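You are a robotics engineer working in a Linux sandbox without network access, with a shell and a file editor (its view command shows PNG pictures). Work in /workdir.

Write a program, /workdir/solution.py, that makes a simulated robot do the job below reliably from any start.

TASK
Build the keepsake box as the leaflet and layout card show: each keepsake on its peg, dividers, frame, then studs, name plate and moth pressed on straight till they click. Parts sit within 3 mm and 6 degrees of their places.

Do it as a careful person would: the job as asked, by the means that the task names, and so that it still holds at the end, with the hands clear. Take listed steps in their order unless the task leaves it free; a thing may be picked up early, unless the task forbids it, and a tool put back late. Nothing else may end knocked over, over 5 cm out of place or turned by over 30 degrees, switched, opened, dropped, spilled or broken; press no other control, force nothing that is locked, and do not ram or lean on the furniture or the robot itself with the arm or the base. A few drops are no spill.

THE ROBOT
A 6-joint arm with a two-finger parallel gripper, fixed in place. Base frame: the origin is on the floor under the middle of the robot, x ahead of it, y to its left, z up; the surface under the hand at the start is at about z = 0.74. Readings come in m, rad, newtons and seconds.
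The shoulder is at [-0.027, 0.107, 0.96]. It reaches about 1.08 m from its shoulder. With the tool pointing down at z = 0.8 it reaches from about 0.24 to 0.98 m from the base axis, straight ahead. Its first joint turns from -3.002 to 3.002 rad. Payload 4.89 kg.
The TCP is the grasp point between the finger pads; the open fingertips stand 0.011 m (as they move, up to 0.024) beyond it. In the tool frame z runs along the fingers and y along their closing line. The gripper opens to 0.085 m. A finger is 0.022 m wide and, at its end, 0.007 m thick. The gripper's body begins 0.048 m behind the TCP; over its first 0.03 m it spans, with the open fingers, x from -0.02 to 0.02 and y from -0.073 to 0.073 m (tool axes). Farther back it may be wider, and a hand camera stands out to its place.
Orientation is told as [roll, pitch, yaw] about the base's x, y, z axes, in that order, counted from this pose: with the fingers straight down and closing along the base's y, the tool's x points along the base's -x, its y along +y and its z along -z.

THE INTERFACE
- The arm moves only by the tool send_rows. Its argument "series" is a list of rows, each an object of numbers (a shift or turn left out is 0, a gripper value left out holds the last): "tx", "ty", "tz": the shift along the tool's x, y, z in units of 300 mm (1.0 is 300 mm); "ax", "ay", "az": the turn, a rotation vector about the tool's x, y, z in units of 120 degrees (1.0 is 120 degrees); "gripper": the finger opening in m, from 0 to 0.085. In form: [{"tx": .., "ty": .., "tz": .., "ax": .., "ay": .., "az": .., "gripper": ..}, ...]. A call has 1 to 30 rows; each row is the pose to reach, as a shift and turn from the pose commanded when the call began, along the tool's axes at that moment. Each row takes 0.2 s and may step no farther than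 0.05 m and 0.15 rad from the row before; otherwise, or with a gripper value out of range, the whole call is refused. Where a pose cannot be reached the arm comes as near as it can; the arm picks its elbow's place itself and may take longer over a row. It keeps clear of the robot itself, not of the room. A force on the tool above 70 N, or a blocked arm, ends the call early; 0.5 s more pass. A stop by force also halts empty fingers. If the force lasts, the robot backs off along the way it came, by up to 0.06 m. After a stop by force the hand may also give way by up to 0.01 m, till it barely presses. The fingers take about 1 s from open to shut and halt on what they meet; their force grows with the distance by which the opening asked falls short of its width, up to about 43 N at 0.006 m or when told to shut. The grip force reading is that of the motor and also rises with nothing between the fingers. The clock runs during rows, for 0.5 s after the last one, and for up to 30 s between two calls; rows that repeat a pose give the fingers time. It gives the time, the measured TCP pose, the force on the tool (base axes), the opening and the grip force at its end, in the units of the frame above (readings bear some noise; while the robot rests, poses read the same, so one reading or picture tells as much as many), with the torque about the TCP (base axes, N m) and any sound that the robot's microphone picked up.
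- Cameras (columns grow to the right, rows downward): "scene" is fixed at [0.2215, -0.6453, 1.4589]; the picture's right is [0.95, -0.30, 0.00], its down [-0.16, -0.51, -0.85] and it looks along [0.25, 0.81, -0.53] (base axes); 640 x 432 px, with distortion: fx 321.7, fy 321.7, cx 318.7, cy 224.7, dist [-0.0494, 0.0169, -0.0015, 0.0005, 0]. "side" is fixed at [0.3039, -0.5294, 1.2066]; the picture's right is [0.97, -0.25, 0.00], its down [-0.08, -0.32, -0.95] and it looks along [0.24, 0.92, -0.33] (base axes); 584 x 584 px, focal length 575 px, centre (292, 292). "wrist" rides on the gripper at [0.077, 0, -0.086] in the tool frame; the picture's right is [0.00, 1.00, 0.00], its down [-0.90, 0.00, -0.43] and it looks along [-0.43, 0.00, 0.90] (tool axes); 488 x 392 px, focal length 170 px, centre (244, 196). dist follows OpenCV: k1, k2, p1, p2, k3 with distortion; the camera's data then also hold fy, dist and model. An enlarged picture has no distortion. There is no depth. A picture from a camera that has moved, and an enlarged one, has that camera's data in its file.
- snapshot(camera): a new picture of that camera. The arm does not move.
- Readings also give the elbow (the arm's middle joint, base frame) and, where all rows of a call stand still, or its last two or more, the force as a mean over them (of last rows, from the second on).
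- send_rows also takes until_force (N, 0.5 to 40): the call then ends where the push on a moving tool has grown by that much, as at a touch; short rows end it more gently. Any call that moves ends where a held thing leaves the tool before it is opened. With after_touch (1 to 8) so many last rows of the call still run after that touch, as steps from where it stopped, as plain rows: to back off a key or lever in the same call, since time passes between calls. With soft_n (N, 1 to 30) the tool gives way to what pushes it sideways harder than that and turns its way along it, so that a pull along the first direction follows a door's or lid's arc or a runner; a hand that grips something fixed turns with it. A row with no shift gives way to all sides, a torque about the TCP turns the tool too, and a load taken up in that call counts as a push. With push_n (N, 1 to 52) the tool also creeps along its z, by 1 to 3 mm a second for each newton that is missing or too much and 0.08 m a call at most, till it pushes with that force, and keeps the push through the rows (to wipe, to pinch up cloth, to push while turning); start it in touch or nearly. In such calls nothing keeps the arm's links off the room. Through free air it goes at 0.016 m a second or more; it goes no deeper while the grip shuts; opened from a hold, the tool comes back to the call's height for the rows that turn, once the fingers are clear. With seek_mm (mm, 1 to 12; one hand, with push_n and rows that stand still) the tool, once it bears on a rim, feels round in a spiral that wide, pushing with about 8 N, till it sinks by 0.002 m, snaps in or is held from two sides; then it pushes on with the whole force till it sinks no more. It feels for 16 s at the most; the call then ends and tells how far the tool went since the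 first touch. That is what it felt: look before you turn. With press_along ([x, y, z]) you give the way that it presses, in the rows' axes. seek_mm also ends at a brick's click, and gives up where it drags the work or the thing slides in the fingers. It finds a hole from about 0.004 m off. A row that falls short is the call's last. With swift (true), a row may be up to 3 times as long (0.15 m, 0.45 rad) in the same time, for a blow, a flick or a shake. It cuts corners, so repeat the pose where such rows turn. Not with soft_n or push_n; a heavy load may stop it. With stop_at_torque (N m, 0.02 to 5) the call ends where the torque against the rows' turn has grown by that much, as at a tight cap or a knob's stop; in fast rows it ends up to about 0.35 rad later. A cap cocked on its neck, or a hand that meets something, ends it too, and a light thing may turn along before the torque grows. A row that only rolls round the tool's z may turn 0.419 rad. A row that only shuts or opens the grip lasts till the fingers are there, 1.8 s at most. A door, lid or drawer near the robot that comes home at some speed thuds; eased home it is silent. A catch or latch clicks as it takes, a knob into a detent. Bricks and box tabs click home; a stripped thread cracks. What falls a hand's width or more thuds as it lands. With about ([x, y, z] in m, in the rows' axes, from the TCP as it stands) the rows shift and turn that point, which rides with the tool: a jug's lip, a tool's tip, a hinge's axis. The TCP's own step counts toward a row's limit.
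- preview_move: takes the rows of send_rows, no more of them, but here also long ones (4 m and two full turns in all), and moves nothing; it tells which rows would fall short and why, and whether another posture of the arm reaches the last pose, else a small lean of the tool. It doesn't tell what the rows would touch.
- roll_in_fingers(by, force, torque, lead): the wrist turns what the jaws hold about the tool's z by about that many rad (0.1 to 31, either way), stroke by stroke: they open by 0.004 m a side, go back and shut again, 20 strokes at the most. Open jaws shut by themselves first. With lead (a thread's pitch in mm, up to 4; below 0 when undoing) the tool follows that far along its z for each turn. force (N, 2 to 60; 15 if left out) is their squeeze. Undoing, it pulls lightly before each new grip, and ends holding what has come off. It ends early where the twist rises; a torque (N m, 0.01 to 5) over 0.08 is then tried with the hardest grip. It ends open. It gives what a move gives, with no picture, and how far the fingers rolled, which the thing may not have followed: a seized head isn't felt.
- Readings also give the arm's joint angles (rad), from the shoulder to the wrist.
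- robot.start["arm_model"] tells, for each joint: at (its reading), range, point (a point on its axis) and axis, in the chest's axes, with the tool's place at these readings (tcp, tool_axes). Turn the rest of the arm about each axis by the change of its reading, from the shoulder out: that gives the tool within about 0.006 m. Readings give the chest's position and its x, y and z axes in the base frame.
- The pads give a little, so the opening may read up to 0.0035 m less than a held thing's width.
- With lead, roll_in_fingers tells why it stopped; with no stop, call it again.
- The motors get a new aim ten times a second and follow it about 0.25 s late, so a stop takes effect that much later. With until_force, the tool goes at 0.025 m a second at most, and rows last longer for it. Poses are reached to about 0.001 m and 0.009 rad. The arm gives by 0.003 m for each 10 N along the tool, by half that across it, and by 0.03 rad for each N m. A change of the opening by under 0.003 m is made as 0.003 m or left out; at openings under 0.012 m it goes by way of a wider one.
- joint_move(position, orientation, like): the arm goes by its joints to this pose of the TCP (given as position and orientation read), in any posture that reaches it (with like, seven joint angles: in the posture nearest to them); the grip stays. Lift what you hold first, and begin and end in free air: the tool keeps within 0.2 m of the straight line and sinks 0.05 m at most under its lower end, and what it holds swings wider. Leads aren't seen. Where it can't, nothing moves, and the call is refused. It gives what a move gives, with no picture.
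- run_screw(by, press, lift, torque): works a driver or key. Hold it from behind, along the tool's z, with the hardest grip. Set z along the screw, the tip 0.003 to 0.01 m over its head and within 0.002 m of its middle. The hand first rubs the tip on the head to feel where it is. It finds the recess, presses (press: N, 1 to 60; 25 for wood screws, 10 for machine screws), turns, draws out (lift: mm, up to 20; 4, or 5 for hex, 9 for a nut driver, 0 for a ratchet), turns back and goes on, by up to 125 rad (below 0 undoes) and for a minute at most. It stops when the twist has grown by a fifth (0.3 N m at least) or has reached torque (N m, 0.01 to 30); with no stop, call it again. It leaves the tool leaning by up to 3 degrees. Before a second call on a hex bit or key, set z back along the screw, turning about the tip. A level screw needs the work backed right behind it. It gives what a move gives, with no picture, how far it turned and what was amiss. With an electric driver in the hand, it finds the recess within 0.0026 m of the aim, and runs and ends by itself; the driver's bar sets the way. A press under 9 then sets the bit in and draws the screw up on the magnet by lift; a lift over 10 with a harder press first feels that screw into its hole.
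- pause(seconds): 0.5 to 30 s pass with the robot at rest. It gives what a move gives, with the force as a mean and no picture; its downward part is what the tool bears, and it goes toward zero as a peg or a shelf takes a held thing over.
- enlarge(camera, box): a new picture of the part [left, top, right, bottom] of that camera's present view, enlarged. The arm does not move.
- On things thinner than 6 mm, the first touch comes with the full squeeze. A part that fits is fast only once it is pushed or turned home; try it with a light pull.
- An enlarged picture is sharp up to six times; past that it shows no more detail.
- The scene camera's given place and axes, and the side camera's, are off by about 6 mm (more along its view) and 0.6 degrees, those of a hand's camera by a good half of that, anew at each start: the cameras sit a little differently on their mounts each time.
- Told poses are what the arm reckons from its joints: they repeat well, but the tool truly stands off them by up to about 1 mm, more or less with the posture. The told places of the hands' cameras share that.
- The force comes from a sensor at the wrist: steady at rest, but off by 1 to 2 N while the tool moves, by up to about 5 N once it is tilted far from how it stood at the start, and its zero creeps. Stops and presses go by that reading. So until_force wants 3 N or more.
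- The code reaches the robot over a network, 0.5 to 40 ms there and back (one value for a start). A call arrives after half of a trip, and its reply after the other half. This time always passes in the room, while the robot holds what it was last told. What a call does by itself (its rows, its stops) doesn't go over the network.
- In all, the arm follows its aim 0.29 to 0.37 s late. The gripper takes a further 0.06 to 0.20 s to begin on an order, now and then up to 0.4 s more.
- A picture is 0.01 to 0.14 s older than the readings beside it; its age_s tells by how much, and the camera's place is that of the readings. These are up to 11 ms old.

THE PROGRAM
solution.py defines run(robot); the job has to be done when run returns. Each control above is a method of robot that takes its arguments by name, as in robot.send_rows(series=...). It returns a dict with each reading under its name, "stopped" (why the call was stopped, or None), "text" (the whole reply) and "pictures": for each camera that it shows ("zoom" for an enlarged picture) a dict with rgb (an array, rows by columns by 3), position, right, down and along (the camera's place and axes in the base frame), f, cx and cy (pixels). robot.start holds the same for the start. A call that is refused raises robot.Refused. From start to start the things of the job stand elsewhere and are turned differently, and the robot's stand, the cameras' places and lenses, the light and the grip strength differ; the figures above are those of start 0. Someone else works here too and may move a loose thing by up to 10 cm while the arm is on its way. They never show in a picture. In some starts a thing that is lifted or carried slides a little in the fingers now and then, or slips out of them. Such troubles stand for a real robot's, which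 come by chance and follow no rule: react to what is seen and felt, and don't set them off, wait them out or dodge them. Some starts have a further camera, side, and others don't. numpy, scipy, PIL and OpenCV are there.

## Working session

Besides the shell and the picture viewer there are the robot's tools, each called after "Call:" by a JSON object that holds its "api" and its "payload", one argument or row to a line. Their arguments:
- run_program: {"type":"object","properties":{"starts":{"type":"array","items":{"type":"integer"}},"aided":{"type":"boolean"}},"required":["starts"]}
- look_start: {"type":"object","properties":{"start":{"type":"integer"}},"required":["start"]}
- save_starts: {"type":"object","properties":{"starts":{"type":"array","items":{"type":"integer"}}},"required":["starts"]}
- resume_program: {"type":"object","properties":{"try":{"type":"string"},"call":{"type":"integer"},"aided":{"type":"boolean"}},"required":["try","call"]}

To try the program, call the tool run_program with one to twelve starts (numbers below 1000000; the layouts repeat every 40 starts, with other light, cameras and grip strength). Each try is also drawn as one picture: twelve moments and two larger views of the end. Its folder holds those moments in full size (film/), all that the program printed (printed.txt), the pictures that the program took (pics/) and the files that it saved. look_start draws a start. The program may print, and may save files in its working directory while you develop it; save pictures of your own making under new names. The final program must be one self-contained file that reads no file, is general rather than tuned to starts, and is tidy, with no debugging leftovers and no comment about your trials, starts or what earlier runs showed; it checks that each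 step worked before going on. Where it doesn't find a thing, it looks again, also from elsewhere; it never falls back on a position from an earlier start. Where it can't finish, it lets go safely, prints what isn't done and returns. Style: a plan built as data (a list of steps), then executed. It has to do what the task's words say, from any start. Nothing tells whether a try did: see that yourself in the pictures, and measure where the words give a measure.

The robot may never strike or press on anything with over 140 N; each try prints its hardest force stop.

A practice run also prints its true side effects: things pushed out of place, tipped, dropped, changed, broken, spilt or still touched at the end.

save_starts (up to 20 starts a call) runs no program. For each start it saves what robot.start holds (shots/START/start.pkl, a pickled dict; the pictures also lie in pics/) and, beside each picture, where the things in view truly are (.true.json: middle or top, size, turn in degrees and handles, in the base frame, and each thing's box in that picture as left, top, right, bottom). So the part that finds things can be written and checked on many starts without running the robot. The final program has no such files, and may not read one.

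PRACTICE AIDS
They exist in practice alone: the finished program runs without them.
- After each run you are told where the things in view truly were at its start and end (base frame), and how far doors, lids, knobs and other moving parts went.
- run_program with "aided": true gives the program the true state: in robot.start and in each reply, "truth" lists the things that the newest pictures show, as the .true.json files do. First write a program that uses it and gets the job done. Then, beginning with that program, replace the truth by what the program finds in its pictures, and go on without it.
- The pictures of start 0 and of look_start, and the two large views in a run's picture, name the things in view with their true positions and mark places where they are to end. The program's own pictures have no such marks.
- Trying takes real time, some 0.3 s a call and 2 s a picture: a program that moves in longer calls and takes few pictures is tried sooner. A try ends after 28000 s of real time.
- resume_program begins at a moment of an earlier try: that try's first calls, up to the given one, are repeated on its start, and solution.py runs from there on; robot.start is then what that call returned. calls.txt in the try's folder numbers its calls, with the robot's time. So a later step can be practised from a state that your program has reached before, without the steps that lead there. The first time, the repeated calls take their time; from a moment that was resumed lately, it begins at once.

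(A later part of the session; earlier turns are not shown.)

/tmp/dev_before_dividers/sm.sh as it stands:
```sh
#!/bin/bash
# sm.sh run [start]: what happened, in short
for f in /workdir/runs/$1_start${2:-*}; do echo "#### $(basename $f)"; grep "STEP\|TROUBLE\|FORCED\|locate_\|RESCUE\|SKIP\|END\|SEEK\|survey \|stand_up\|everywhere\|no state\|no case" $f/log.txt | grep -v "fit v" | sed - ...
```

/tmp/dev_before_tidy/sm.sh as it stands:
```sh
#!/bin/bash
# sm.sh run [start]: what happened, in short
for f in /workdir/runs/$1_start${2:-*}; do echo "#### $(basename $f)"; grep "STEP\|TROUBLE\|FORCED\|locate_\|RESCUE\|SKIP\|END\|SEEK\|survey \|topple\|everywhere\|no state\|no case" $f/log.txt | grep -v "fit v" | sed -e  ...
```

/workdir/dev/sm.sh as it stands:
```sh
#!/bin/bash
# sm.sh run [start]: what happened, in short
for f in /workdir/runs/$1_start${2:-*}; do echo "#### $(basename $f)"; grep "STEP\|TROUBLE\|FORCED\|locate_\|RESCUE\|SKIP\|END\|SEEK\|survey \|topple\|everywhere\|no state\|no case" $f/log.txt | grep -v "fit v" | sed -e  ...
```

```bash
cd /workdir && cat dev/p4_kinds.py dev/p5_bench.py
```

```text
# ---------------------------------------------------------------- the parts

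@dataclass
class Grip:
    """A way to hold a part: the tool's pose in the part's axes. Only an exact grip is fit for building.
    A grip of a fallen part has `down`, the tool's axes for putting it down; `reach` is how much
    deeper the fingers go to feel for the table."""
    pose: Pose
    width: float
    play: float = 12.0
    cost: float = 0.0
    exact: bool = True
    rock: float = 0.0
    down: np.ndarray = None
    reach: float = 0.0
    topples: bool = False

    @property
    def release(self):
        """The opening that lets go."""
        return max(self.width + 6, 12)

    def tool(self, part):
        """The tool's pose for a part at this pose; a part in a slot may be rocked about its foot."""
        return part @ Pose(R=turn(self.rock * X)) @ self.pose

    def way_up(self, part):
        """The line along which the fingers come down, as its shift for each mm of height."""
        closing = self.tool(part).R[:, 1] * (self.down is not None)
        return (Z - closing[2] * closing) / (1 - closing[2] ** 2)


def pinch(point, yaw, lean, width, inset=11.0, **options):
    """A grip in which the fingertips' edge passes through the point, `inset` from its lower end."""
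    axes = tool_axes(yaw, lean)
    return Grip(Pose(point - axes @ (np.copysign(11 - inset, lean), 0, tip_length(width)), axes), width, **options)


def low_pinches(height, yaws, width, shifts=(0,), cost=0.0, exact=True):
    """Grips of a low thing, upright ones and leaning ones for reaching far."""
    for yaw, lean, shift, play in product(yaws, (0, 15, 25, 35, 45, -15, -30, -45), shifts, (12, 6)):
        inset = min(11, 2 / max(abs(np.sin(lean * DEG)), 0.01))
        point = shift * level(yaw) + (height + inset * abs(np.sin(lean * DEG))) * Z
        yield pinch(point, yaw, lean * DEG, width, inset, play=play, exact=exact and lean == 0 and shift == 0,
                    cost=cost + abs(lean) / 8 + abs(shift) / 2 + (12 - play) / 2)


@dataclass(eq=False)
class Kind:
    """A sort of part. Its origin is the middle of its underside. It fits in `turns` ways round;
    `looks` are its tones against the table and the root of its area from above; `yaws` are
    the turns from which a first fit starts, none if its outline is round."""
    name: str
    shape: Body
    blocks: list
    grips: list
    turns: int
    looks: tuple = ()
    yaws: tuple = (0, np.pi)

    @property
    def height(self):
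        return max(b.corners()[:, 2].max() for b in self.blocks)

    @cached_property
    def middle(self):
        return self.height / 2 * Z

    @cached_property
    def plain_shape(self):
        """Its shape for fits in front of any background."""
        shape = copy(self.shape)
        shape.key = None
        return shape

    @property
    def is_round(self):
        return self.turns == ROUND

    def unlikeness(self, blob):
        """How little the blob's tones and size are like those of this kind."""
        flank = 0.8 * np.ptp(self.shape.points, axis=0)[1:].prod()
        seen = np.r_[blob.tone, np.sqrt(max(blob.area - flank * (blob.slant - 0.3), 0.6 * blob.area))]
        return min(np.linalg.norm((seen - look) / (0.16, 0.07, 0.04, 3.0)) for look in self.looks)

    @property
    def freedom(self):
        return SLIDE_AND_TURN if self.yaws else SLIDE

    def poses_like(self, pose):
        return [pose @ flat((0, 0, 0), 2 * np.pi * k / self.turns) for k in range(self.turns)]


@dataclass(eq=False)
class Part:
    kind: Kind
    pose: Pose

    def blocks(self):
        return [b.moved(self.pose) for b in self.kind.blocks]

    def corners(self, margin=0.0):
        return np.vstack([Block(b.pose, b.half + margin).corners() for b in self.blocks()])

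    def points(self):
        return self.pose @ self.kind.shape.points

    @property
    def middle(self):
        return self.pose @ self.kind.middle

    def turned(self, vector):
        """The part turned about its middle, in its own axes."""
        return Part(self.kind, self.pose @ Pose(self.kind.middle, turn(vector)) @ Pose(-self.kind.middle))

    @property
    def roll(self):
        """How far it is turned about its length from standing upright."""
        return np.arctan2(self.pose.R[2, 1], self.pose.R[2, 2])

    def sits_at(self, seat):
        """Whether it is at the seat, in one of the ways that it fits."""
        return (apart(self.pose.p, seat.p) < 2.5 and abs(self.pose.p[2] - seat.p[2]) < 3
                and self.pose.tilt < (14 if self.kind.is_round else 4) * DEG
                and (self.kind.is_round or abs(wrap(self.pose.yaw - seat.yaw, 2 * np.pi / self.kind.turns)) < 5 * DEG))


ROUND = 24


def round_kind(name, profile, width, looks, tips=1.5, lobes=0.0):
    """A turned part with this profile; it is this wide for fingertips that stop `tips` over the table."""
    blocks = [post(0, 0, max(r, s), (low, high)) for (r, low), (s, high) in zip(profile, profile[1:]) if high > low]
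    yaws = np.arange(ROUND) * 2 * np.pi / ROUND
    return Kind(name, lathe(profile, lobes), blocks, list(low_pinches(tips, yaws, width, (0, -6, 6))), ROUND, looks,
                tuple(yaws[:4]) if lobes else ())


def divider_kind(name, length):
    grips = []
    leans, shifts = (0, -20, 20, -35, 35), (0, -24, 24, -36, 36, -50, 50, -66, 66)
    for yaw, lean, shift, rock, depth in product((0, np.pi), leans, shifts, (0, -4, 4), (24, 17, 12, 8)):
        grip = pinch(np.array((shift, 0, 31 - depth)), yaw, lean * DEG, 3, play=9, rock=rock * DEG,
                     cost=abs(lean) / 6 + abs(shift) / 12 + abs(rock) + (24 - depth) / 2.5)
        near_end = (grip.pose @ CAMERA).inv() @ (31 * Z - length / 2 * level(yaw))
        grip.cost += 4 * (abs(near_end[1]) > near_end[2])
        grips.append(grip)
    slab = block((-length / 2, length / 2), (-1.5, 1.5), (0, 31))
    return Kind(name, Body([slab.corners()], key=(1, 0, -1)), [slab], grips, 2)


def frame_kind():
    rails = ([block((-111, 111), (s * 69, s * 91), (0, 12)) for s in (-1, 1)] +
             [block((s * 89, s * 111), (-91, 91), (0, 12)) for s in (-1, 1)])
    grips = []
    for side, flip, shift, lean in product(range(4), (0, np.pi), (0, -30, 30), (0, -20, 20)):
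        point = flat((0, 0, 0), side * np.pi / 2) @ (shift, 100 if side % 2 else 80, 1.5 + 11 * abs(np.sin(lean * DEG)))
        grips.append(pinch(point, side * np.pi / 2 + flip, lean * DEG, 22, play=14, exact=lean == 0,
                           cost=3 * (side % 2) + abs(shift) / 8 + abs(lean) / 8))
    top = rectangle(111, 91, 12, trim=3) + rectangle(89, 69, 12, sign=-1, trim=3)
    return Kind("frame", Wire(top, key=(-1, 1, 0.3)), rails, grips, 2)


def plate_kind():
    plan = [(np.array((27.2, 4.8)) + 4.5 * level(a)[:2]) * (sx, sy)
            for sx, sy, a in product((-1, 1), (-1, 1), np.linspace(0, np.pi / 2, 5))]
    grips = [*low_pinches(1.5, (0, np.pi), 18.7, (0, -12, 12, -24, 24)),
             *low_pinches(1.5, (-np.pi / 2, np.pi / 2), 63, cost=2, exact=False)]
    return Kind("name plate", Body([prism(plan, (0, 10))], key=(1, 0, -1)), [block((-32, 32), (-9.5, 9.5), (0, 11))],
                grips, 1, [(0.17, 0.59, -0.03, 37)])


def moth_kind():
    fore = [(0.8, -1.7), (2.5, 5.5), (5.9, 9.6), (11, 12.8), (17.2, 14.5), (20.1, 11.7), (20.1, 6.7), (17.5, 1.9),
            (13.8, -1.8)]
    hind = [(0.5, -2), (13.6, -2.3), (16.2, -6), (16.2, -9.8), (12.7, -13.3), (8.8, -14.7), (4.7, -12.3), (1.7, -8.2)]
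    wings = [prism(np.array(wing) * (s, 1), (9.9, 12)) for wing in (fore, hind) for s in (-1, 1)]
    trunk = prism([(0, -11.7), (-1.8, -1.5), (1.8, -1.5), (-1.8, 8.8), (1.8, 8.8), (0, 9.8)], (9.9, 11.8))
    hub = lathe([(7, 0), (7, 9)]).points
    grips = [*low_pinches(1.5, (0, np.pi), 29.6),
             *low_pinches(1.5, (-np.pi / 2, np.pi / 2), 40, (-6, 6), cost=2, exact=False)]
    blocks = [block((-20, 20), (-15, 14.5), (9, 12.5), 4), post(0, 0, 7, (0, 9))]
    return Kind("moth", Body(wings + [trunk, hub], key=(1, 0, -1)), blocks, grips, 1, [(-0.27, 0.86, 0.16, 31)])


REEL = round_kind("reel", [(12, 0), (12, 2.4), (11.4, 3), (11.4, 25), (12, 25.6), (12, 28)], 24,
                  [(0.27, 0.61, -0.02, 27.5)])
THIMBLE = round_kind("thimble", [(10, 0), (10, 2), (9.3, 3.7), (8.1, 18), (6.2, 21.4), (4.8, 22.1), (0, 23)], 18.2,
                     [(0.35, 0.14, -0.01, 13), (0, 0.1, 0, 20)], tips=4)
BEAD = round_kind("bead", [(7, 0), (10.5, 3), (11.9, 6.7), (12, 10), (11.9, 13.3), (10.5, 17), (7, 20)], 23.8,
                  [(-0.1, -0.7, -0.09, 22.5), (0, -0.4, -0.07, 23.5)])
PAWN = round_kind("pawn", [(11, 0), (11, 8), (7, 11), (4, 17), (7, 18.6), (3.7, 20.4), (6, 23), (6, 26), (2.5, 29)],
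                  22, [(-0.66, 0.1, -0.02, 19)])
FLOWER = round_kind("flower", [(9.1, 0), (11.3, 4.4), (12, 14.5), (8.3, 15.5), (7.6, 19.8), (4.6, 20), (3.1, 23)], 23.5,
                    [(0.32, 0.36, -0.28, 23.7)], lobes=0.065)
BELL = round_kind("bell", [(12, 0), (11.8, 1.5), (9, 6.2), (8.3, 15), (6.1, 19), (2.5, 20.7), (2.5, 24), (4, 26),
                           (2, 28.6)], 17.7, [(-0.28, 0.74, 0.15, 21)], tips=6.5)
ACORN = round_kind("acorn", [(7.3, 0), (10.4, 2.6), (11.1, 8.7), (9.5, 9), (9.6, 16.6), (7.1, 22.6), (1.6, 26.8)], 21.8,
                   [(-0.28, 0.72, -0.04, 21.4)])
PULL = round_kind("pull", [(8.5, 0), (8.5, 3), (6.5, 6), (7, 12), (12, 15), (12, 21), (7, 25)], 23.5,
                  [(0.78, 0.14, -0.01, 23)])
BOBBIN = round_kind("bobbin", [(10, 0), (10, 2.4), (9.4, 3), (9.4, 18), (10, 18.6), (10, 21)], 20,
                    [(0.2, 0.5, 0.08, 22.4)])
STUD = round_kind("stud", [(8, 0), (8, 8.7), (6.3, 10.2), (0, 11)], 16.1, [(0.42, 0.13, -0.01, 13.5)])
LONG, SHORT = divider_kind("long divider", 199), divider_kind("short divider", 159)
FRAME, PLATE, MOTH = frame_kind(), plate_kind(), moth_kind()
DIVIDERS, CAPS = (LONG, SHORT), (STUD, PLATE, MOTH)
REVERSIBLE = (REEL, BEAD, BOBBIN, FRAME)
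SMALL_KINDS = (REEL, THIMBLE, BEAD, PAWN, FLOWER, BELL, ACORN, PULL, BOBBIN) + CAPS

# Warmth and greenness against the table, from close by and from any side.
HUES = {REEL: (0.84, -0.18), THIMBLE: (0.16, 0), BEAD: (-0.58, -0.11), PAWN: (0.16, -0.02), FLOWER: (0.44, -0.29),
        BELL: (0.9, 0.19), ACORN: (0.83, -0.03), PULL: (0.16, -0.01), BOBBIN: (0.44, 0.23), STUD: (0.14, 0),
        PLATE: (0.8, -0.03), MOTH: (1.06, 0.21)}

LETTERING = (
    "##..##.#####.#####.####...###...##...##..##.#####.####.",
    "##.###.#####.#####.#####.#####..###..##.##..#####.####.",
    "#####..##....##....##.##.##.##..###..##.##..##....##.#.",
    "#####..####..####..##.##.###....###..####...####..###..",
    "#####..#####.#####.#####.#####.##.#..####...####..####.",
    "#####..####..####..####....###.##.##.#####..##......###",
    "######.##....##....##....#..##.#####.##.##..##....#..##",
    "##..##.#####.#####.##....#####.#####.##..##.#####.#####",
    "##..##.#####.#####.##.....###.##...#.##..##.#####..###.",
)


def lettering_score(view, pose):
    """How well the name plate's lettering reads if the plate lies about at this pose."""
    colours, _ = Sheet(pose @ Pose(10.5 * Z), (61, 14), 0.25).draw(view)
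    wanted = np.array([[mark == "#" for mark in row] for row in LETTERING[::-1]], np.float32)
    return cv2.matchTemplate(colours[..., 2], cv2.resize(wanted, None, fx=4, fy=4), cv2.TM_CCOEFF_NORMED).max()


# ---------------------------------------------------------------- what stands on the table

TALLEST = 30.0


def clearance(points, blocks, enough=20.0):
    """The least distance from the points to the blocks, up to `enough`."""
    low, high = points.min(0), points.max(0)
    for b in blocks:
        extent = np.abs(b.pose.R) @ b.half + max(enough, 0)
        if (b.pose.p - extent < high).all() and (b.pose.p + extent > low).all():
            enough = min(enough, b.distance(points).min())
    return enough


BODY_POINTS = np.vstack([b.skin(12) for b in BODY_BLOCKS])


@lru_cache(maxsize=None)
def hand_points(gap):
    return np.vstack([b.skin(3.5 if b.pose.p[2] > -15 else 6) for b in finger_blocks(gap)] + [BODY_POINTS])


class Bench:
    """The box, what is built into it so far, and all else that was seen on the table."""

    def __init__(self, box, table_tone):
        self.box, self.table_tone = box, table_tone
        self.z = box.p[2]
        self.sheet = Sheet(box @ Pose((0, 120, 0)), (1400, 800), 2.0)
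        self.bare = self.top = self.elbow_room = self.rack = None
        self.boards, self.built, self.loose, self.blobs = [], [], [], []

    def rack_blocks(self):
        return [block((-23, 23), (-68, 68), (0, 14)).moved(self.rack)] if self.rack else []

    def known_blocks(self, without=None):
        parts = [b for part in self.built + self.loose if part is not without for b in part.blocks()]
        return self.boards + [b.moved(self.box) for b in BOX_BLOCKS] + self.rack_blocks() + parts

    def blocks(self, without=None):
        return self.known_blocks(without) + [b.block() for b in self.blobs]

    def room(self, tool, gap, blocks, enough=6.0):
        """The hand's clearance at this pose; far below 0 if the arm cannot get there or lift from there."""
        if not (reachable(tool) and reachable(tool + 25 * Z)):
            return -99.0
        points, joints = tool @ hand_points(round(gap)), wrist_joints(tool)
        if points[:, 2].min() < self.z - 1 or joints[:, 2].min() < self.z + 80 or clearance(joints, blocks, 75) < 75:
            return -99.0
        return clearance(points, blocks, enough)

    def headroom(self, points):
        """How high the lowest of the points is over whatever is, or may be put, under or near it."""
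        tops = np.vstack([b.skin(6) for b in self.blocks() if b.corners()[:, 2].max() > self.z + TALLEST])
        cells = [tuple(((p[:, :2] - self.box.p[:2]) // 6 + 200).astype(int).clip(0, 399).T) for p in (tops, points)]
        heights = np.full((400, 400), self.z + TALLEST)
        np.maximum.at(heights, cells[0], tops[:, 2])
        return (points[:, 2] - cv2.dilate(heights, disc(3))[cells[1]]).min()

    def afloat(self, points):
        """How far a thing with these points is from resting on the table or on anything known."""
        return abs(min(points[:, 2].min() - self.z, max(0.0, clearance(points, self.known_blocks()) - 1)))

    def map_out(self, views):
        """Finds the table, the leaflet, the card, the rack and the frame in wide views."""
        self.bare, differs = overview(self.sheet, views, self.table_tone)
        self.top = cv2.fillConvexPoly(np.zeros_like(self.bare), cv2.convexHull(cv2.findNonZero(self.bare)), 1)
        self.elbow_room = cv2.distanceTransform(self.bare, cv2.DIST_L2, 3) * self.sheet.cell
        self.boards = find_boards(self.sheet, self.bare, differs)
        yaws = np.arange(0, 180, 3) * DEG
        if self.rack is None:
            rack, score = spot(self.sheet, np.clip(differs[..., 1], 0, 0.6), rack_pattern, 120, yaws)
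            self.rack = rack if score > 0.55 else None
        if not any(part.kind is FRAME for part in self.built):
            frame, score = spot(self.sheet, tealness(differs), frame_pattern, 165, yaws)
            self.loose = [part for part in self.loose if part.kind is not FRAME] + [Part(FRAME, frame)] * (score > 0.6)

    def scan(self, view, middle, size):
        """Renews the list of small things in the part of the table that the view shows."""
        sheet = Sheet(flat((*middle[:2], self.z + 10), self.box.yaw), size, 1.0)
        colours, shown = sheet.draw(view)
        differs, stands_out = against_table(colours, shown, self.table_tone, sheet.cell)
        hidden = Body([Block(b.pose, b.half + 2.5).corners() for b in self.known_blocks()]).mask(view, Pose())
        hidden = view.sample(view.project(sheet.points()), hidden) > 0
        found = [b for b in find_blobs(view, sheet, differs, stands_out & ~hidden, shown) if self.on_table(b.pose.p)]
        well_inside = cv2.erode(shown.astype(np.uint8), disc(42), borderValue=0)
        in_view = well_inside > cv2.dilate(hidden.astype(np.uint8), disc(16))
        for old in self.blobs[:]:
            twin = min(found, key=lambda new: apart(new.pose.p, old.pose.p), default=None)
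            if twin and apart(twin.pose.p, old.pose.p) < 14:
                twin.is_not = old.is_not
                self.blobs.remove(old)
            elif sheet.value(in_view, old.pose.p):
                self.blobs.remove(old)
        self.blobs += found

    def on_table(self, point):
        """Whether bare table was seen on both sides of the point, one way or the other."""
        sides = [[any(self.sheet.value(self.bare, point + s * d * way) for d in range(12, 60, 4)) for s in (-1, 1)]
                 for way in self.box.R.T[:2]]
        return np.sum(sides) >= 2

    def is_free(self, points, blocks, margin):
        """Whether there is bare table under the points and for this far round them."""
        return (all(self.sheet.value(self.elbow_room, point) > margin for point in points)
                and clearance(points, blocks, margin) >= margin)

    def free_spots(self, near, radius):
        """Places with bare table all round that are easy to reach, the nearest first."""
        blocks = self.blocks()
        spots = [p for p in self.sheet.points()[::12, ::12].reshape(-1, 3)
                 if 480 < apart(p, SHOULDER) < 830 and self.is_free(p[None] + 5 * Z, blocks, radius)]
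        return sorted(spots, key=lambda p: apart(p, near))
```

```bash
cd /workdir && cat dev/p6_look.py; cat dev/rs.py; cat dev/build.sh
```

```text
# ---------------------------------------------------------------- moving about and looking

CALIBRATION_VIEWS = (((0, -40, 330), (90, 0, 0)), ((30, 0, 300), (10, 0, 22)), ((-30, 0, 300), (10, 10, -22)),
                     ((0, -30, 300), (90, -15, 0)), ((30, 0, 300), (170, 10, 22)), ((-30, 0, 300), (170, 0, -22)),
                     ((0, -20, 220), (90, 5, 0)))
TILES = ((-135, -60), (-405, -60), (-405, 200), (-135, 200), (135, 200), (405, 200), (405, -60), (135, -60))
TILE, BOX_PATCH = (350, 330), (290, 250)


@dataclass
class Record:
    """How a patch of the table looked, to tell later on what has changed there."""
    sheet: Sheet
    view: View


class Scout:
    """Carries the hand over the table and finds things with its camera."""

    def __init__(self, robot):
        self.hand = Hand(robot)
        self.eye = Eye(robot, self.hand)
        self.bench = self.held = self.box_record = self.tile_records = None

    def travel(self, goal, gap=None):
        """Goes up, over everything on the way, and down to the goal."""
        hand = self.hand
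        points = hand_points(round(max(hand.gap, gap or 0)))[::5]
        if self.held:
            points = np.vstack([points] + [b.skin(6) for b in self.held.blocks()])
        ends = [hand.aim, goal]
        for _ in range(3):
            line = path(*ends, 12)
            lack = 12 - self.bench.headroom(np.vstack([pose @ points for pose in ends[:1] + line]))
            if lack < 1:
                break
            low = min(pose.p[2] for pose in ends)
            line = [pose.at_height(low) for pose in ends[:1] + line]
            cruise = low + 12 - self.bench.headroom(np.vstack([pose @ points for pose in line]))
            ends = [within_reach(pose.at_height(max(pose.p[2], cruise))) for pose in ends]
        step = 25 if self.held else 40
        if ends[0].p[2] > hand.aim.p[2] + 1:
            hand.move(ends[0], step=step)
        hand.move(ends[1], ends[1], goal, step=step, gap=gap)

    def travel_round(self, goal):
        """Carries the held part to the goal by a way that does not cross the box."""
        box, held = self.bench.box, self.held
        points = np.vstack([hand_points(round(self.hand.gap))[::5], held.corners()])
        start, end = (box.inv() @ (pose @ held.pose.p) for pose in (self.hand.aim, goal))
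        stations = [np.array((x, y, end[2])) for x, y in product((-150, end[0], 150), (-130, end[1], 108))]
        tools = [goal + box.R @ (station - end) for station in stations]
        usable = [i for i, tool in enumerate(tools) if reachable(tool) and self.bench.headroom(tool @ points) > 8]

        def cost(way):
            line = [start, *(stations[i] for i in way), end]
            return sum(apart(a, b) * (1 + 30 * (np.abs(np.linspace(a, b, 40)[:, :2]) < (120, 100)).all(1).mean()) + 1
                       for a, b in zip(line, line[1:]))

        for i in min((way for n in range(4) for way in permutations(usable, n)), key=cost):
            self.travel(tools[i])
        self.travel(goal)

    def vantages(self, point, height, margin):
        """Tool poses from which the camera sees the point from about this height, the plainest first."""
        blocks = self.bench.blocks()
        others = [b for b in blocks if b.distance(point + 10 * Z) > 0]
        outward = bearing(point - SHOULDER)
        choices = sorted(product(range(-150, 151, 30), (0, 15, 30), (0.3, 0.5, 0.7), (0, 50, 120)),
                         key=lambda c: abs(c[0]) / 60 + c[1] / 30 + 6 * c[2] + c[3] / 20)
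        for yaw, lean, slant, higher in choices:
            way = outward + yaw * DEG
            sight = (height + higher) * (Z - slant * level(way))
            tool = camera_at(point + sight, tool_axes(way, lean * DEG))
            if (clearance(point + np.linspace(12, 100, 20)[:, None] * sight / sight[2], others) > margin
                    and self.bench.room(tool, WIDEST, blocks, 15) >= 15):
                yield tool
        yield within_reach(camera_at(point + HIGH * Z, tool_axes(outward)))

    def look_from_above(self, point, height):
        self.travel(next(self.vantages(point, height, 9)), WIDEST)

    def look_all_round(self, point, height, radius, count=4):
        """Views of the point from directions that lie far apart."""
        tools = list(self.vantages(point, height, 2))
        sights = unit(np.array([tool @ CAMERA.p for tool in tools]) - point)
        chosen = [0]
        for _ in range(count - 1):
            spread = np.linalg.norm(sights[:, None] - sights[chosen], axis=2).min(1)
            chosen.append(np.argmax(spread - np.linspace(0, 0.25, len(tools))))
        views = []
        for i in sorted(set(chosen), key=lambda i: posture(tools[i])[2]):
            self.travel(tools[i], WIDEST)
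            views.append(self.eye.near(point + 10 * Z, radius))
        return views

    def record(self, middle, size):
        """Takes a picture of a patch of the table from straight above it."""
        box = self.bench.box
        self.travel(within_reach(camera_at(middle + box.R @ (0, -30, HIGH), tool_axes(box.yaw + np.pi / 2))), WIDEST)
        sheet = Sheet(Pose(middle + 10 * Z, box.R), size, 1.0)
        return Record(sheet, self.eye.close(Block(sheet.pose, np.array((*size, 0)) / 2).corners()))

    def record_box(self):
        self.box_record = self.record(self.bench.box.p, BOX_PATCH)

    def get_bearings(self):
        """Finds the box, and from several views of it how the camera sits."""
        hand, eye = self.hand, self.eye
        box = find_box(hand, eye)
        views = []
        for place, (yaw, lean, side) in CALIBRATION_VIEWS:
            hand.move(camera_at(box @ place, tool_axes(box.yaw + yaw * DEG, lean * DEG, side * DEG)))
            views.append(eye.close(box @ BOX_CORNERS))
        box = calibrate(eye, views, box)
        hand.move(camera_at(box @ (0, -30, HIGH), tool_axes(box.yaw + np.pi / 2)))
        view = eye.wide()
        ring = view.project(box @ np.array(list(product(range(-150, 151, 5), (-130, 130), (0,)))))
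        self.bench = Bench(box, np.median(tones(view.sample(ring)[view.sees(ring)]), axis=0))

    def survey(self):
        """Looks over the whole table, tile by tile."""
        records, wide = [], []
        for x, y in TILES:
            records.append(self.record(self.bench.box @ (x, y, 0), TILE))
            wide.append(self.eye.wide())
        self.bench.map_out(wide)
        if self.bench.rack:
            self.look_at_rack()
        for record in records:
            self.bench.scan(record.view, record.sheet.pose.p, TILE)
        self.tile_records = self.tile_records or records

    def look_round(self, point):
        """Looks again at what stands within a hand's length of the point."""
        self.look_from_above(point, 340)
        self.bench.scan(self.eye.near(point, 150), point, (300, 300))

    def search_table(self, kind):
        """Looks closely at the small things that are most like this kind, till one turns out to be it."""
        bench = self.bench
        for _ in range(10):
            likely = [b for b in bench.blobs if kind not in b.is_not and kind.unlikeness(b) < 5]
            if not likely:
                break
            point = min(likely, key=kind.unlikeness).pose.p
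            self.look_from_above(point - 10 * Z, 190)
            bench.scan(self.eye.near(point, 85), point, (170, 170))
            blob = min(bench.blobs, key=lambda b: apart(b.pose.p, point), default=None)
            if blob is None or apart(blob.pose.p, point) > 14:
                self.look_round(point - 10 * Z)
                continue
            part = recognise(self.eye.near(blob.pose.p, 42), blob, kind, bench.z)
            if part:
                bench.blobs.remove(blob)
                bench.loose.append(part)
                return part
            blob.is_not.add(kind)
        return None

    def look_at_rack(self):
        """Renews the list of dividers that stand in the rack."""
        bench = self.bench
        views = self.look_all_round(bench.rack.p + 30 * Z, 230, 125, 3)
        rack, share = best_fit(views, RACK_TOP, around(bench.rack, 4), SLIDE_AND_TURN, (5, 2.5, 1.2))
        bench.rack = rack if share > 0.3 else bench.rack
        bench.loose = [part for part in bench.loose if part.kind not in DIVIDERS]
        for y in RACK_SLOTS:
            seeds = [bench.rack @ Pose((dx, y + dy, 5)) for dx, dy in ((0, 0), (0, -4), (0, 4), (-5, 0), (5, 0))]
            fits = [(kind, *best_fit(views, kind.shape, seeds, SLIDE_AND_TURN, (4, 2.5, 1.2))) for kind in DIVIDERS]
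            kind, pose, share = max(fits, key=lambda f: f[2] + 0.3 * both_ends(views, Part(*f[:2])))
            if share > 0.25:
                bench.loose.append(Part(kind, pose))

    def search_rack(self, kind):
        bench = self.bench
        if bench.rack:
            self.look_at_rack()
            self.look_round(bench.rack.p)
        return min((part for part in bench.loose if part.kind is kind),
                   key=lambda part: apart(part.pose.p, SHOULDER), default=None)

    def search_frame(self, kind):
        for part in self.bench.loose:
            if part.kind is kind:
                self.look_from_above(part.pose.p, 300)
                view = self.eye.near(part.pose.p, 175)
                part.pose, share = best_fit([view], kind.shape, around(part.pose, 5), SLIDE_AND_TURN, (7, 4, 2))
                self.bench.scan(view, part.pose.p, (340, 340))
                if share > 0.5:
                    return part
        return None


def both_ends(views, part):
    """The share of a divider's less well seen end that shows as an edge."""
    shares = []
    for side in (-1, 1):
        x = side * part.kind.blocks[0].half[0]
        end = Wire([((x, 0, 3), (x, 0, 30), side * X)], key=part.kind.shape.key, pitch=1.5)
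        matches = [Match(view, end, part.pose, 2.0) for view in views]
        close = sum((np.abs(m.misses(part.pose)) < 1.6).sum() for m in matches)
        shares.append(close / (1 + sum(m.seen for m in matches)))
    return min(shares)


def recognise(view, blob, kind, table):
    """The part that the blob is, if a close view shows it to be of this kind."""
    start, scores = blob.pose.at_height(table), {}
    for other in SMALL_KINDS:
        if other.unlikeness(blob) < 5:
            seeds = [start @ flat((0, 0, 0), yaw) for yaw in other.yaws] or [start]
            pose, _ = best_fit([view], other.shape, seeds, other.freedom, (5, 3, 1.5))
            pose, share = fine_fit(view, other.shape, pose, other.freedom)
            scores[other] = (share - 0.08 * other.unlikeness(blob), pose)
    if kind not in scores or scores[kind][0] < max(0.3, max(s for s, _ in scores.values()) - 0.1):
        return None
    pose = scores[kind][1]
    if kind is PLATE:
        pose = max((pose, pose @ flat((0, 0, 0), np.pi)), key=lambda way: lettering_score(view, way))
    return Part(kind, pose)


# helpers to restore a saved state offline
exec(open('/workdir/dev/v.py').read().split("if __name__")[0])
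_s=open('/workdir/dev/shim.py').read()
import pickle as _pk, io as _io
_CALLS=[0]; _vi=View.__init__
exec(_s[_s.index('def _each'):_s.index('_NSTEP=')])
def cases(run):
    cache={}
    class U(_pk.Unpickler):
        def persistent_load(s,i):
            if i[0]=='robot': return None
            if i[0] in('kind','cls'): return globals()[i[1]]
            src=i[1] or run
            if src not in cache: cache[src]=list(_each('/workdir/runs/%s/views.pkl'%src))
            q=cache[src][i[2]]; v=View.__new__(View); h=type('H',(),dict(pose=Pose(q['p'],q['R']),gap=q['gap'])); e=type('E',(),dict(error=Pose(q['ep'],q['eR'])))
            _vi(v,dict(q['pic'],rgb=cv2.imdecode(q['pic']['rgb'],1)),h,e); v.src,v.n,v.tag=src,i[2],q['tag']; return v
    for d in _each('/workdir/runs/%s/cases.pkl'%run):
        yield d['call'],d['name'],(lambda d=d:U(_io.BytesIO(d['data'])).load())
#!/bin/bash
# build.sh [extra files]: concatenates the parts (and extras) into solution.py
cd /workdir/dev; cat p[0-9]_*.py "$@" > ../solution.py; python3 -m py_compile ../solution.py
```

```bash
cd /workdir && cat dev/v.py | head -60; bash dev/sm.sh 037 128 | tail -60 | cut -c1-200 | head -70
```

```text
# v.py cols scale run:start:view[,view] ...   shows views with their logged fits
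exec(open('/workdir/dev/lib.py').read())
def fits(f):
    out=[]
    with open(f+'/fits.pkl','rb') as h:
        while True:
            try: out.append(pickle.load(h))
            except EOFError: return out
def shp(n):
    s=globals()[n]; return s.shape if isinstance(s,Kind) else s
if __name__=='__main__':
    ims=[]
    for a in sys.argv[3:]:
        r,s,ids=a.split(':'); raw=ids.endswith('r'); ids=[int(i) for i in ids.strip('r').split(',')]; f=glob.glob(f'/workdir/runs/{r}_start{s}*')[0] if not os.path.isdir(f'/workdir/runs/{r}_start{s}') else f'/workdir/runs/{r}_start{s}'; F=fits(f)
        for v in load(f,ids):
            im=bgr(v,mask=False); G=[q for q in F if q['v']==v.n]
            if G and ('recognise' in G[0]['who']): G=[max(G,key=lambda q:q['share'])]
            if not raw:
                for q in G:
                    if 'rack' in q['who'] and q['share']<0.4: continue
                    try:
                        for u in v.project(Pose(q['p'],q['R'])@shp(q['shape']).outline(v,Pose(q['p'],q['R']))[0]): cv2.circle(im,tuple(np.round(u*8).astype(int)),4,(0,255,0),-1,cv2.LINE_AA,3)
                    except Exception as e: pass
            ims.append(im)
    show(ims,int(sys.argv[1]),float(sys.argv[2]))
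[1115] !! TROUBLE in travel a move was stopped: the part slipped out (forced)
[1125] locate_big v344-347 [204. 128. 11.] tilt 90 pit -5 yaw -168 score 0.6 cpu 4
[1134] locate_big v348-351 [204. 128. 11.] tilt 87 pit -6 yaw -168 score 0.5 cpu 4
[1137] grip 0.6 w 31.0 lean 6 play 14 RESCUE then 0 -> tilt 90
[1144] topple
[1233] locate_big v368-371 [380. -14. 14.] tilt 1 pit 0 yaw 75 score 0.5 cpu 4
[1313] locate_big v387-390 [381. -14. 14.] tilt 0 pit -0 yaw 75 score 0.6 cpu 4
[1400] locate_big v406-409 [380. -14. 15.] tilt 0 pit 0 yaw 75 score 0.7 cpu 4
[1486] locate_big v425-428 [380. -14. 15.] tilt 1 pit 0 yaw 75 score 0.6 cpu 4
[1573] locate_big v444-447 [379. -15. 15.] tilt 1 pit 0 yaw 75 score 0.6 cpu 3
[1661] locate_big v463-466 [380. -16. 15.] tilt 2 pit 0 yaw 74 score 0.6 cpu 4
[1750] locate_big v482-485 [381. -17. 15.] tilt 1 pit 0 yaw 74 score 0.5 cpu 4
[1836] locate_big v501-504 [382. -17. 15.] tilt 1 pit 0 yaw 74 score 0.6 cpu 3
[1905] SKIP it does not go into its grooves
[1915] == STEP 12 short divider
[1958] survey 10 blobs 2 boards True ['frame']
[1969] search_everywhere
[1977] locate_big v548-551 [380. -19. 15.] tilt 0 pit 0 yaw 73 score 0.6 cpu 2
[1986] locate_big v552-555 [381. -18. 15.] tilt 0 pit 0 yaw 73 score 0.6 cpu 3
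[2010] == STEP 13 frame
[2029] == STEP 14 stud
[2060] == STEP 15 stud
[2078] FORCED DROP at [ 57. 107. 87.] tilt 0 pit -0 yaw 60
[2081] !! TROUBLE in travel a move was stopped: the part slipped out (forced)
[2104] locate_small v587-590 [124. 223. 5.] tilt 2 pit 0 yaw 175 score 0.6 cpu 2
[2137] == STEP 16 stud
[2158] FORCED DROP at [-100. -80. 76.] tilt 0 pit -0 yaw 17
[2161] !! TROUBLE in thread_on a move was stopped: the part slipped out (forced)
[2178] locate_small v609-612 [-101. -80. 57.] tilt 11 pit -1 yaw -86 score 0.5 cpu 4
[2188] == STEP 17 stud
[2205] FORCED DROP at [ 27. 140. 79.] tilt 0 pit -0 yaw -41
[2208] !! TROUBLE in travel a move was stopped: the part slipped out (forced)
[2227] locate_small v625-628 [ 15. 141. 6.] tilt 179 pit -0 yaw -106 score 0.8 cpu 3
[2230] grip 26.2 w 16.0 lean 48 play 12 RESCUE then 48 -> tilt 83
[2262] locate_small v636-639 [ 45. 155. 8.] tilt 91 pit -0 yaw 63 score 0.7 cpu 3
[2264] grip 6.5 w 16.0 lean 15 play 12 RESCUE then 60 -> tilt 16
[2297] locate_small v647-650 [ 45. 153. 5.] tilt 1 pit 0 yaw 175 score 0.6 cpu 2
[2313] FORCED DROP at [149. 14. 87.] tilt 0 pit -0 yaw 75
[2316] !! TROUBLE in travel a move was stopped: the part slipped out (forced)
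[2331] locate_small v658-661 [154. 8. 7.] tilt 90 pit 0 yaw 59 score 0.7 cpu 3
[2333] grip 6.5 w 16.0 lean 55 play 12 RESCUE then 30 -> tilt 5
[2365] locate_small v669-672 [188. 8. 5.] tilt 8 pit -1 yaw 75 score 0.4 cpu 3
[2374] locate_small v673-676 [267. 60. 17.] tilt 69 pit -5 yaw -178 score -0.0 cpu 3
[2408] == STEP 18 name plate
[2425] FORCED DROP at [-370. 130. 49.] tilt 0 pit -0 yaw -163
[2428] !! TROUBLE in travel a move was stopped: the part slipped out (forced)
[2446] locate_small v696-699 [-364. 130. 10.] tilt 90 pit 0 yaw -178 score 0.8 cpu 7
[2449] grip 8.1 w 63.4 lean 15 play 12 RESCUE then 48 -> tilt 27
[2480] locate_small v706-709 [-268. 127. 5.] tilt 1 pit 0 yaw 166 score 0.9 cpu 7
[2507] == STEP 19 moth
[2524] FORCED DROP at [-90. 163. 77.] tilt 0 pit 0 yaw -66
[2527] !! TROUBLE in travel a move was stopped: the part slipped out (forced)
[2546] locate_small v728-731 [-121. 137. 6.] tilt 180 pit -0 yaw -42 score 0.6 cpu 12
[2549] grip 21.1 w 14.0 lean 60 play 43 RESCUE then 48 -> tilt 72
[2559] FORCED DROP at [-143. 139. 64.] tilt 156 pit -17 yaw -75
[2562] !! TROUBLE in travel a move was stopped: the part slipped out (forced)
[2581] locate_small v739-742 [-143. 139. 6.] tilt 180 pit 0 yaw -75 score 0.6 cpu 11
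[2584] grip 22.5 w 13.9 lean 48 play 45 RESCUE then 60 -> tilt 72
[2618] locate_small v750-753 [-185. 147. 6.] tilt 0 pit -0 yaw -74 score 0.5 cpu 11
[2646] END
```

```bash
cd /workdir && python3 dev/v.py 4 0.8 037:128:272,273,274,275,276,277,278,279; ls pics | head
```

```text
a.png
b.png
m.png
m2.png
m3.png
s0.png
s1.png
w.png
```

View /workdir/pics/m.png

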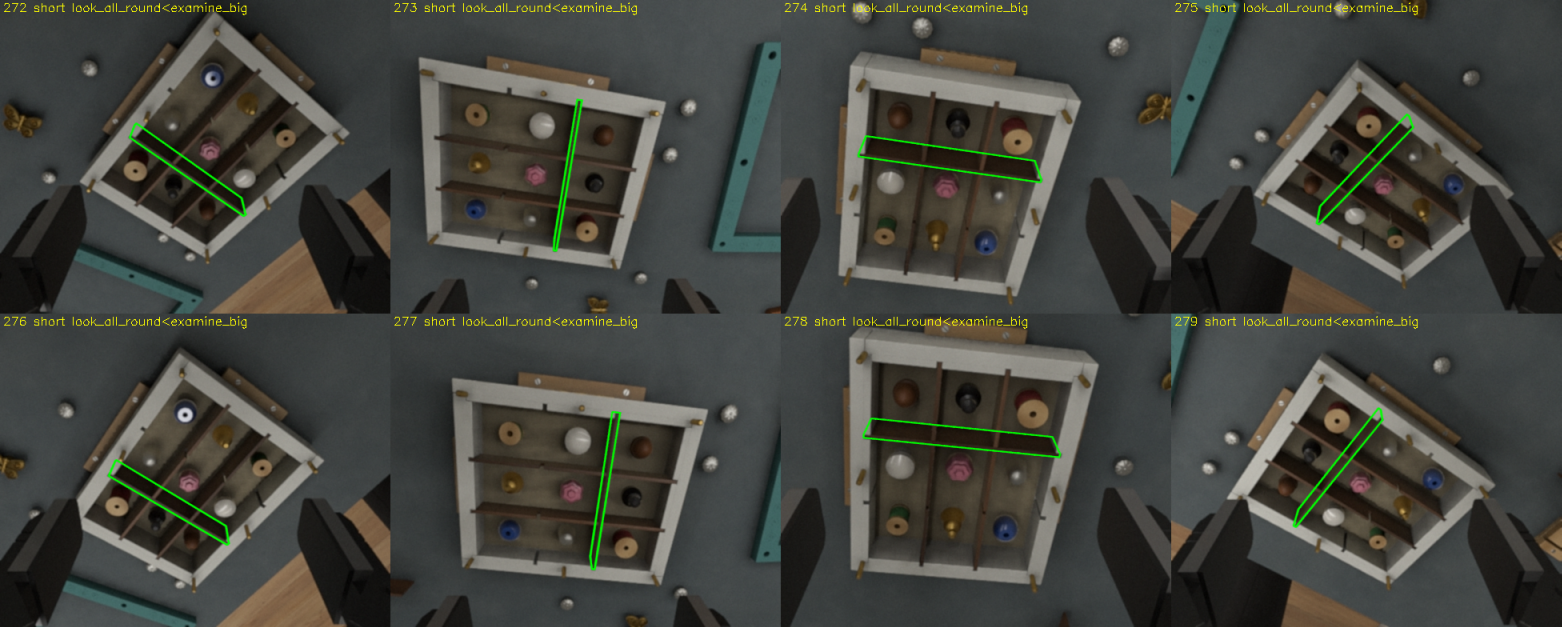

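```bash
cd /workdir && bash dev/sm.sh 037 128 | grep -n -A22 "STEP 11" | cut -c1-200; cat dev/p2_box.py
```

```text
48:[767] == STEP 11 short divider
49-[795] FORCED DROP at [-31. 0. 60.] tilt 0 pit 0 yaw 91
50-[807] locate_big v272-275 [-33. -1. 21.] tilt 0 pit -0 yaw 90 score 0.2 cpu 4
51-[816] locate_big v276-279 [-33. -1. 22.] tilt 0 pit 0 yaw 90 score 0.1 cpu 3
52-[917] locate_big v299-302 [262. 137. 20.] tilt 1 pit 0 yaw -179 score 0.6 cpu 4
53-[1009] locate_big v318-321 [263. 137. 20.] tilt 0 pit 0 yaw -180 score 0.6 cpu 5
54-[1098] locate_big v337-340 [262. 137. 20.] tilt 0 pit 0 yaw 180 score 0.6 cpu 4
55-[1112] FORCED DROP at [219. 116. 84.] tilt 0 pit -0 yaw -167
56-[1115] !! TROUBLE in travel a move was stopped: the part slipped out (forced)
57-[1125] locate_big v344-347 [204. 128. 11.] tilt 90 pit -5 yaw -168 score 0.6 cpu 4
58-[1134] locate_big v348-351 [204. 128. 11.] tilt 87 pit -6 yaw -168 score 0.5 cpu 4
59-[1137] grip 0.6 w 31.0 lean 6 play 14 RESCUE then 0 -> tilt 90
60-[1144] topple
61-[1233] locate_big v368-371 [380. -14. 14.] tilt 1 pit 0 yaw 75 score 0.5 cpu 4
62-[1313] locate_big v387-390 [381. -14. 14.] tilt 0 pit -0 yaw 75 score 0.6 cpu 4
63-[1400] locate_big v406-409 [380. -14. 15.] tilt 0 pit 0 yaw 75 score 0.7 cpu 4
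64-[1486] locate_big v425-428 [380. -14. 15.] tilt 1 pit 0 yaw 75 score 0.6 cpu 4
65-[1573] locate_big v444-447 [379. -15. 15.] tilt 1 pit 0 yaw 75 score 0.6 cpu 3
66-[1661] locate_big v463-466 [380. -16. 15.] tilt 2 pit 0 yaw 74 score 0.6 cpu 4
67-[1750] locate_big v482-485 [381. -17. 15.] tilt 1 pit 0 yaw 74 score 0.5 cpu 4
68-[1836] locate_big v501-504 [382. -17. 15.] tilt 1 pit 0 yaw 74 score 0.6 cpu 3
69-[1905] SKIP it does not go into its grooves
70-[1915] == STEP 12 short divider
# ---------------------------------------------------------------- fitting shapes to pictures

class Wire:
    """Straight edges of a thing, each as (from, to, outward direction)."""

    def __init__(self, lines, key=None, pitch=4.0):
        self.key = key
        rows = []
        for a, b, out in lines:
            a, b = np.array(a, float), np.array(b, float)
            count = max(3, int(np.linalg.norm(b - a) / pitch))
            rows += [(a + (b - a) * t, unit(b - a), out) for t in (np.arange(count) + 0.5) / count]
        self.points, self.tangents, self.outward = np.array(rows, float).transpose(1, 0, 2)

    def outline(self, view, pose):
        """Points on its edges, and their outward normals in the picture."""
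        uv = view.project(pose @ self.points)
        along = unit(view.project(pose @ (self.points + 0.1 * self.tangents)) - uv)
        normals = along[:, ::-1] * (1, -1)
        outward = view.project(pose @ (self.points + 0.1 * self.outward)) - uv
        return self.points, normals * np.sign((normals * outward).sum(1, keepdims=True))


class Body:
    """A thing made of convex pieces, each given by its corners."""

    def __init__(self, pieces, key=None, pitch=1.0, above=-1.0):
        self.pieces, self.key, self.pitch, self.above = [np.array(p, float) for p in pieces], key, pitch, above

    @cached_property
    def points(self):
        return np.vstack(self.pieces)

    @cached_property
    def skin(self):
        """Points about a mm apart all over its surface."""
        points = []
        for a, b, c in np.vstack([piece[ConvexHull(piece).simplices] for piece in self.pieces]):
            n = int(np.linalg.norm([b - a, c - b, a - c], axis=1).max()) + 1
            points += [a + (i * (b - a) + j * (c - a)) / n for i in range(n + 1) for j in range(n + 1 - i)]
        return np.array(points)[np.unique(np.round(np.array(points) / 1.2), axis=0, return_index=True)[1]]

    def hulls(self, view, pose):
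        for piece in self.pieces:
            uv = np.clip(view.project(pose @ piece), -3e3, 3e3).astype(np.float32)
            ring = cv2.convexHull(uv, returnPoints=False)[:, 0]
            yield piece[ring], uv[ring]

    def mask(self, view, pose):
        mask = np.zeros(view.open.shape, np.uint8)
        for _, uv in self.hulls(view, pose):
            cv2.fillConvexPoly(mask, np.round(uv * 8).astype(np.int32), 1, shift=3)
        return mask

    def outline(self, view, pose):
        """Points on its silhouette, and their outward normals in the picture."""
        points, normals = [], []
        for corners, uv in self.hulls(view, pose):
            sides = np.roll(uv, -1, 0) - uv
            run = np.r_[0, np.cumsum(np.linalg.norm(sides, axis=1))]
            at = np.arange(0, run[-1], self.pitch * view.scale(pose.p))
            i = np.searchsorted(run, at, "right") - 1
            t = ((at - run[i]) / (run[i + 1] - run[i]))[:, None]
            points.append(corners[i] * (1 - t) + np.roll(corners, -1, 0)[i] * t)
            normals.append(unit(sides[i])[:, ::-1] * (1, -1))
        points, normals = np.vstack(points), np.vstack(normals)
        outer = view.sample(view.project(pose @ points) + 1.6 * normals, self.mask(view, pose)) == 0
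        outer &= points[:, 2] > self.above
        return points[outer], normals[outer]


def rectangle(hx, hy, z, sign=1, trim=0.0):
    """A level rectangle's sides; with sign -1 the thing lies outside it."""
    return ([((trim - hx, s * hy, z), (hx - trim, s * hy, z), sign * s * Y) for s in (-1, 1)] +
            [((s * hx, trim - hy, z), (s * hx, hy - trim, z), sign * s * X) for s in (-1, 1)])


def prism(plan, zs):
    return [(x, y, z) for x, y in plan for z in zs]


def lathe(profile, lobes=0.0, **options):
    """A round body from its (radius, height) pairs; six lobes may stand out by a share of the radius."""
    rings = [[r * (1 + lobes * (z > 0) * np.cos(6 * a)) * level(a) + z * Z for a in np.arange(48) * np.pi / 24]
             for r, z in profile]
    return Body([np.vstack(pair) for pair in zip(rings, rings[1:])], **options)


def nudged(pose, change):
    """The pose shifted by change[:3] and turned about itself by change[3:] in hundredths."""
    return Pose(pose.p + change[:3], turn(change[3:] / 100) @ pose.R)


class Match:
    """The edges that one view shows near a shape's outline."""

    def __init__(self, view, shape, pose, reach):
        points, normals = shape.outline(view, pose)
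        self.view, self.scale = view, view.scale(pose.p)
        edges, seen, good = view.edges(view.project(pose @ points), normals,
                                       max(reach * self.scale, 1.5), shape.key)
        self.points, self.normals, self.edges = points[good], normals[good], edges[good]
        self.seen = seen.sum()

    def misses(self, pose):
        """How far the edges lie outside the outline, in mm."""
        return ((self.edges - self.view.project(pose @ self.points)) * self.normals).sum(1) / self.scale


def solve(misses, count, scale):
    """Gauss-Newton steps from zero in which misses well over the scale count little."""
    x = np.zeros(count)
    base = misses(x)
    slopes = np.array([misses(0.01 * e) - base for e in np.eye(count)]).T / 0.01
    for soft in (4, 2, 1, 1, 1):
        weighted = slopes.T / (1 + (base / (soft * scale)) ** 2)
        x -= np.linalg.solve(weighted @ slopes + 0.02 * np.eye(count), weighted @ base + 0.02 * x)
        base = misses(x)
    return x


def fit(views, shape, pose, freedom, reaches):
    """Lays the shape's outline on the edges in the views. `freedom` holds the changes
    allowed, one a row. Gives the pose and the share of the visible outline that fits."""
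    for reach in reaches:
        matches = [Match(view, shape, pose, reach) for view in views]
        if sum(len(m.points) for m in matches) < 8:
            return pose, 0.0
        change = solve(lambda x: np.concatenate([m.misses(nudged(pose, x @ freedom)) for m in matches]),
                       len(freedom), reach / 5)
        pose = nudged(pose, change @ freedom)
    close = sum((np.abs(m.misses(pose)) < max(0.5, 0.7 / m.scale)).sum() for m in matches)
    return pose, close / sum(m.seen for m in matches)


def best_fit(views, shape, poses, freedom, reaches):
    return max((fit(views, shape, pose, freedom, reaches) for pose in poses), key=lambda found: found[1])


def fine_fit(view, shape, pose, freedom, spread=2):
    """Fits from several starts along the line of sight, where inner edges could mislead."""
    ahead = level(bearing(pose.p - view.pose.p))
    return best_fit([view], shape, [pose + k * ahead for k in sorted(range(-spread, spread + 1), key=abs)],
                    freedom, (1.2, 0.7, 0.7))


def around(pose, step):
    return [pose + pose.R @ (x, y, 0) for x, y in product((0, -step, step), repeat=2)]


FREE = np.eye(6)
SLIDE, SLIDE_AND_TURN, STAY_LEVEL = FREE[:2], FREE[[0, 1, 5]], FREE[[0, 1, 2, 5]]


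def spot(sheet, feature, pattern, reach, yaws):
    """Where on the sheet the feature looks most like pattern(x, y), which is nan where
    it does not matter. Gives that pose and the likeness."""
    n = int(reach / sheet.cell)
    x, y = np.meshgrid(*[np.arange(-n, n + 1) * sheet.cell] * 2)
    feature = cv2.copyMakeBorder(feature.astype(np.float32), n, n, n, n, cv2.BORDER_REPLICATE)
    best = (sheet.pose, -1.0)
    for yaw in yaws:
        wanted = pattern(x * np.cos(yaw) + y * np.sin(yaw), y * np.cos(yaw) - x * np.sin(yaw))
        known = np.isfinite(wanted).astype(np.float32)
        wanted = np.nan_to_num(wanted - np.nanmean(wanted)).astype(np.float32)
        total, square, common = (cv2.matchTemplate(a, b, cv2.TM_CCORR)
                                 for a, b in ((feature, known), (feature ** 2, known), (feature, wanted)))
        spread = np.maximum(square - total ** 2 / known.sum(), 0) + 0.05 * feature.var() * known.sum()
        _, score, _, (column, row) = cv2.minMaxLoc(common / np.sqrt(spread * (wanted ** 2).sum()))
        if score > best[1]:
            best = (flat(sheet.point(np.array(column), np.array(row)), sheet.pose.yaw + yaw), score)
    return best


# ---------------------------------------------------------------- the box

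TABLE = 740.0
FLOOR, RIM, PEG_TOP, FRAME_TOP, PIN_TOP = 6.0, 37.5, 14.5, 49.5, 57.5
BOX_RIM = Wire(rectangle(111, 91, RIM, trim=4) + rectangle(95, 75, RIM, sign=-1, trim=4), key=(0, 0, 1))
BOX_CORNERS = block((-124, 124), (-104, 104), (RIM, RIM)).corners()
PINS = list(product((-100, 0, 100), (-80, 80)))
PEGS = list(product((-64, 0, 64), (-51, 0, 51)))
BOX_WALLS = ([block((-111, 111), (s * 75, s * 91), (0, RIM)) for s in (-1, 1)] +
             [block((s * 95, s * 111), (-91, 91), (0, RIM)) for s in (-1, 1)])
BOX_BLOCKS = (BOX_WALLS + [block((-111, 111), (-91, 91), (0, FLOOR))] +
              [block((-61, 61), (s * 91, s * 105), (0, 9)) for s in (-1, 1)] +
              [block((s * 111, s * 125), (-41, 41), (0, 9)) for s in (-1, 1)] +
              [post(x, y, 2.5, (RIM, PIN_TOP)) for x, y in PINS] +
              [post(x, y, 2.5, (FLOOR, PEG_TOP)) for x, y in PEGS])
PEG = lathe([(2.5, -8.5), (2.5, -1.5), (1.5, 0)], key=(0, 0, -1), pitch=0.4, above=-7)
PIN = lathe([(2.5, -8.5), (2.5, -1.5), (1.5, 0)], key=(1, 0, -1), pitch=0.4, above=-6)
HIGH = 410.0


def rim_pattern(x, y):
    out = np.maximum(np.abs(x) - 111, np.abs(y) - 91)
    return np.where(out < 25, np.interp(out, (-22, -14, -2, 2), (0.6, 1, 1, 0)), np.nan)


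def spot_box(view):
    """The best match for the box's white rim in a view, and the likeness."""
    sheet = Sheet(Pose((*view.pose.p[:2], TABLE + RIM)), (1000, 1000), 4.0)
    colours, shown = sheet.draw(view)
    pale = np.sqrt(colours.min(2))
    rim, score = spot(sheet, np.where(shown, pale, np.median(pale[shown])), rim_pattern, 170,
                      np.arange(0, 180, 3) * DEG)
    return rim.at_height(TABLE), score


def find_box(hand, eye):
    """Looks down from high up, farther and farther to the sides, till it sees the box."""
    start = bearing(hand.pose.p)
    hand.move(hand.pose.at_height(max(hand.pose.p[2], TABLE + HIGH + CAMERA.p[2])))
    for radius, swing in product((600, 480), (0, -25, 25, -50, 50, -75, 75)):
        way = start + swing * DEG
        hand.move(camera_at(radius * level(way) + (TABLE + HIGH) * Z, tool_axes(way)))
        box, score = spot_box(eye.wide())
        if score > 0.5:
            box, share = best_fit([eye.close(box @ BOX_CORNERS)], BOX_RIM, around(box, 6), STAY_LEVEL, (7, 4, 2))
            if share > 0.6:
                return flat((*box.p[:2], TABLE), box.yaw + np.pi * (box.R[:, 1] @ box.p < 0))
    raise Trouble("the box was not found")


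def calibrate(eye, views, box):
    """Finds how the camera sits, and the box's exact pose, from several views of the rim."""
    seen_at = [best_fit([view], BOX_RIM, around(box, 8), STAY_LEVEL, (7, 4, 2))[0] for view in views]
    for reach in (2.5, 1.5, 1.0):
        matches = [Match(view, BOX_RIM, pose, reach) for view, pose in zip(views, seen_at)]
        error = eye.error

        def misses(x):
            eye.error = nudged(error, x[:6])
            trial = nudged(box, x[6:10] @ STAY_LEVEL)
            return np.concatenate([m.misses(trial) - x[10] for m in matches])

        x = solve(misses, 11, reach ** 2 / 5)
        eye.error, box = nudged(error, x[:6]), nudged(box, x[6:10] @ STAY_LEVEL)
        seen_at = [box] * len(views)
    return box
```

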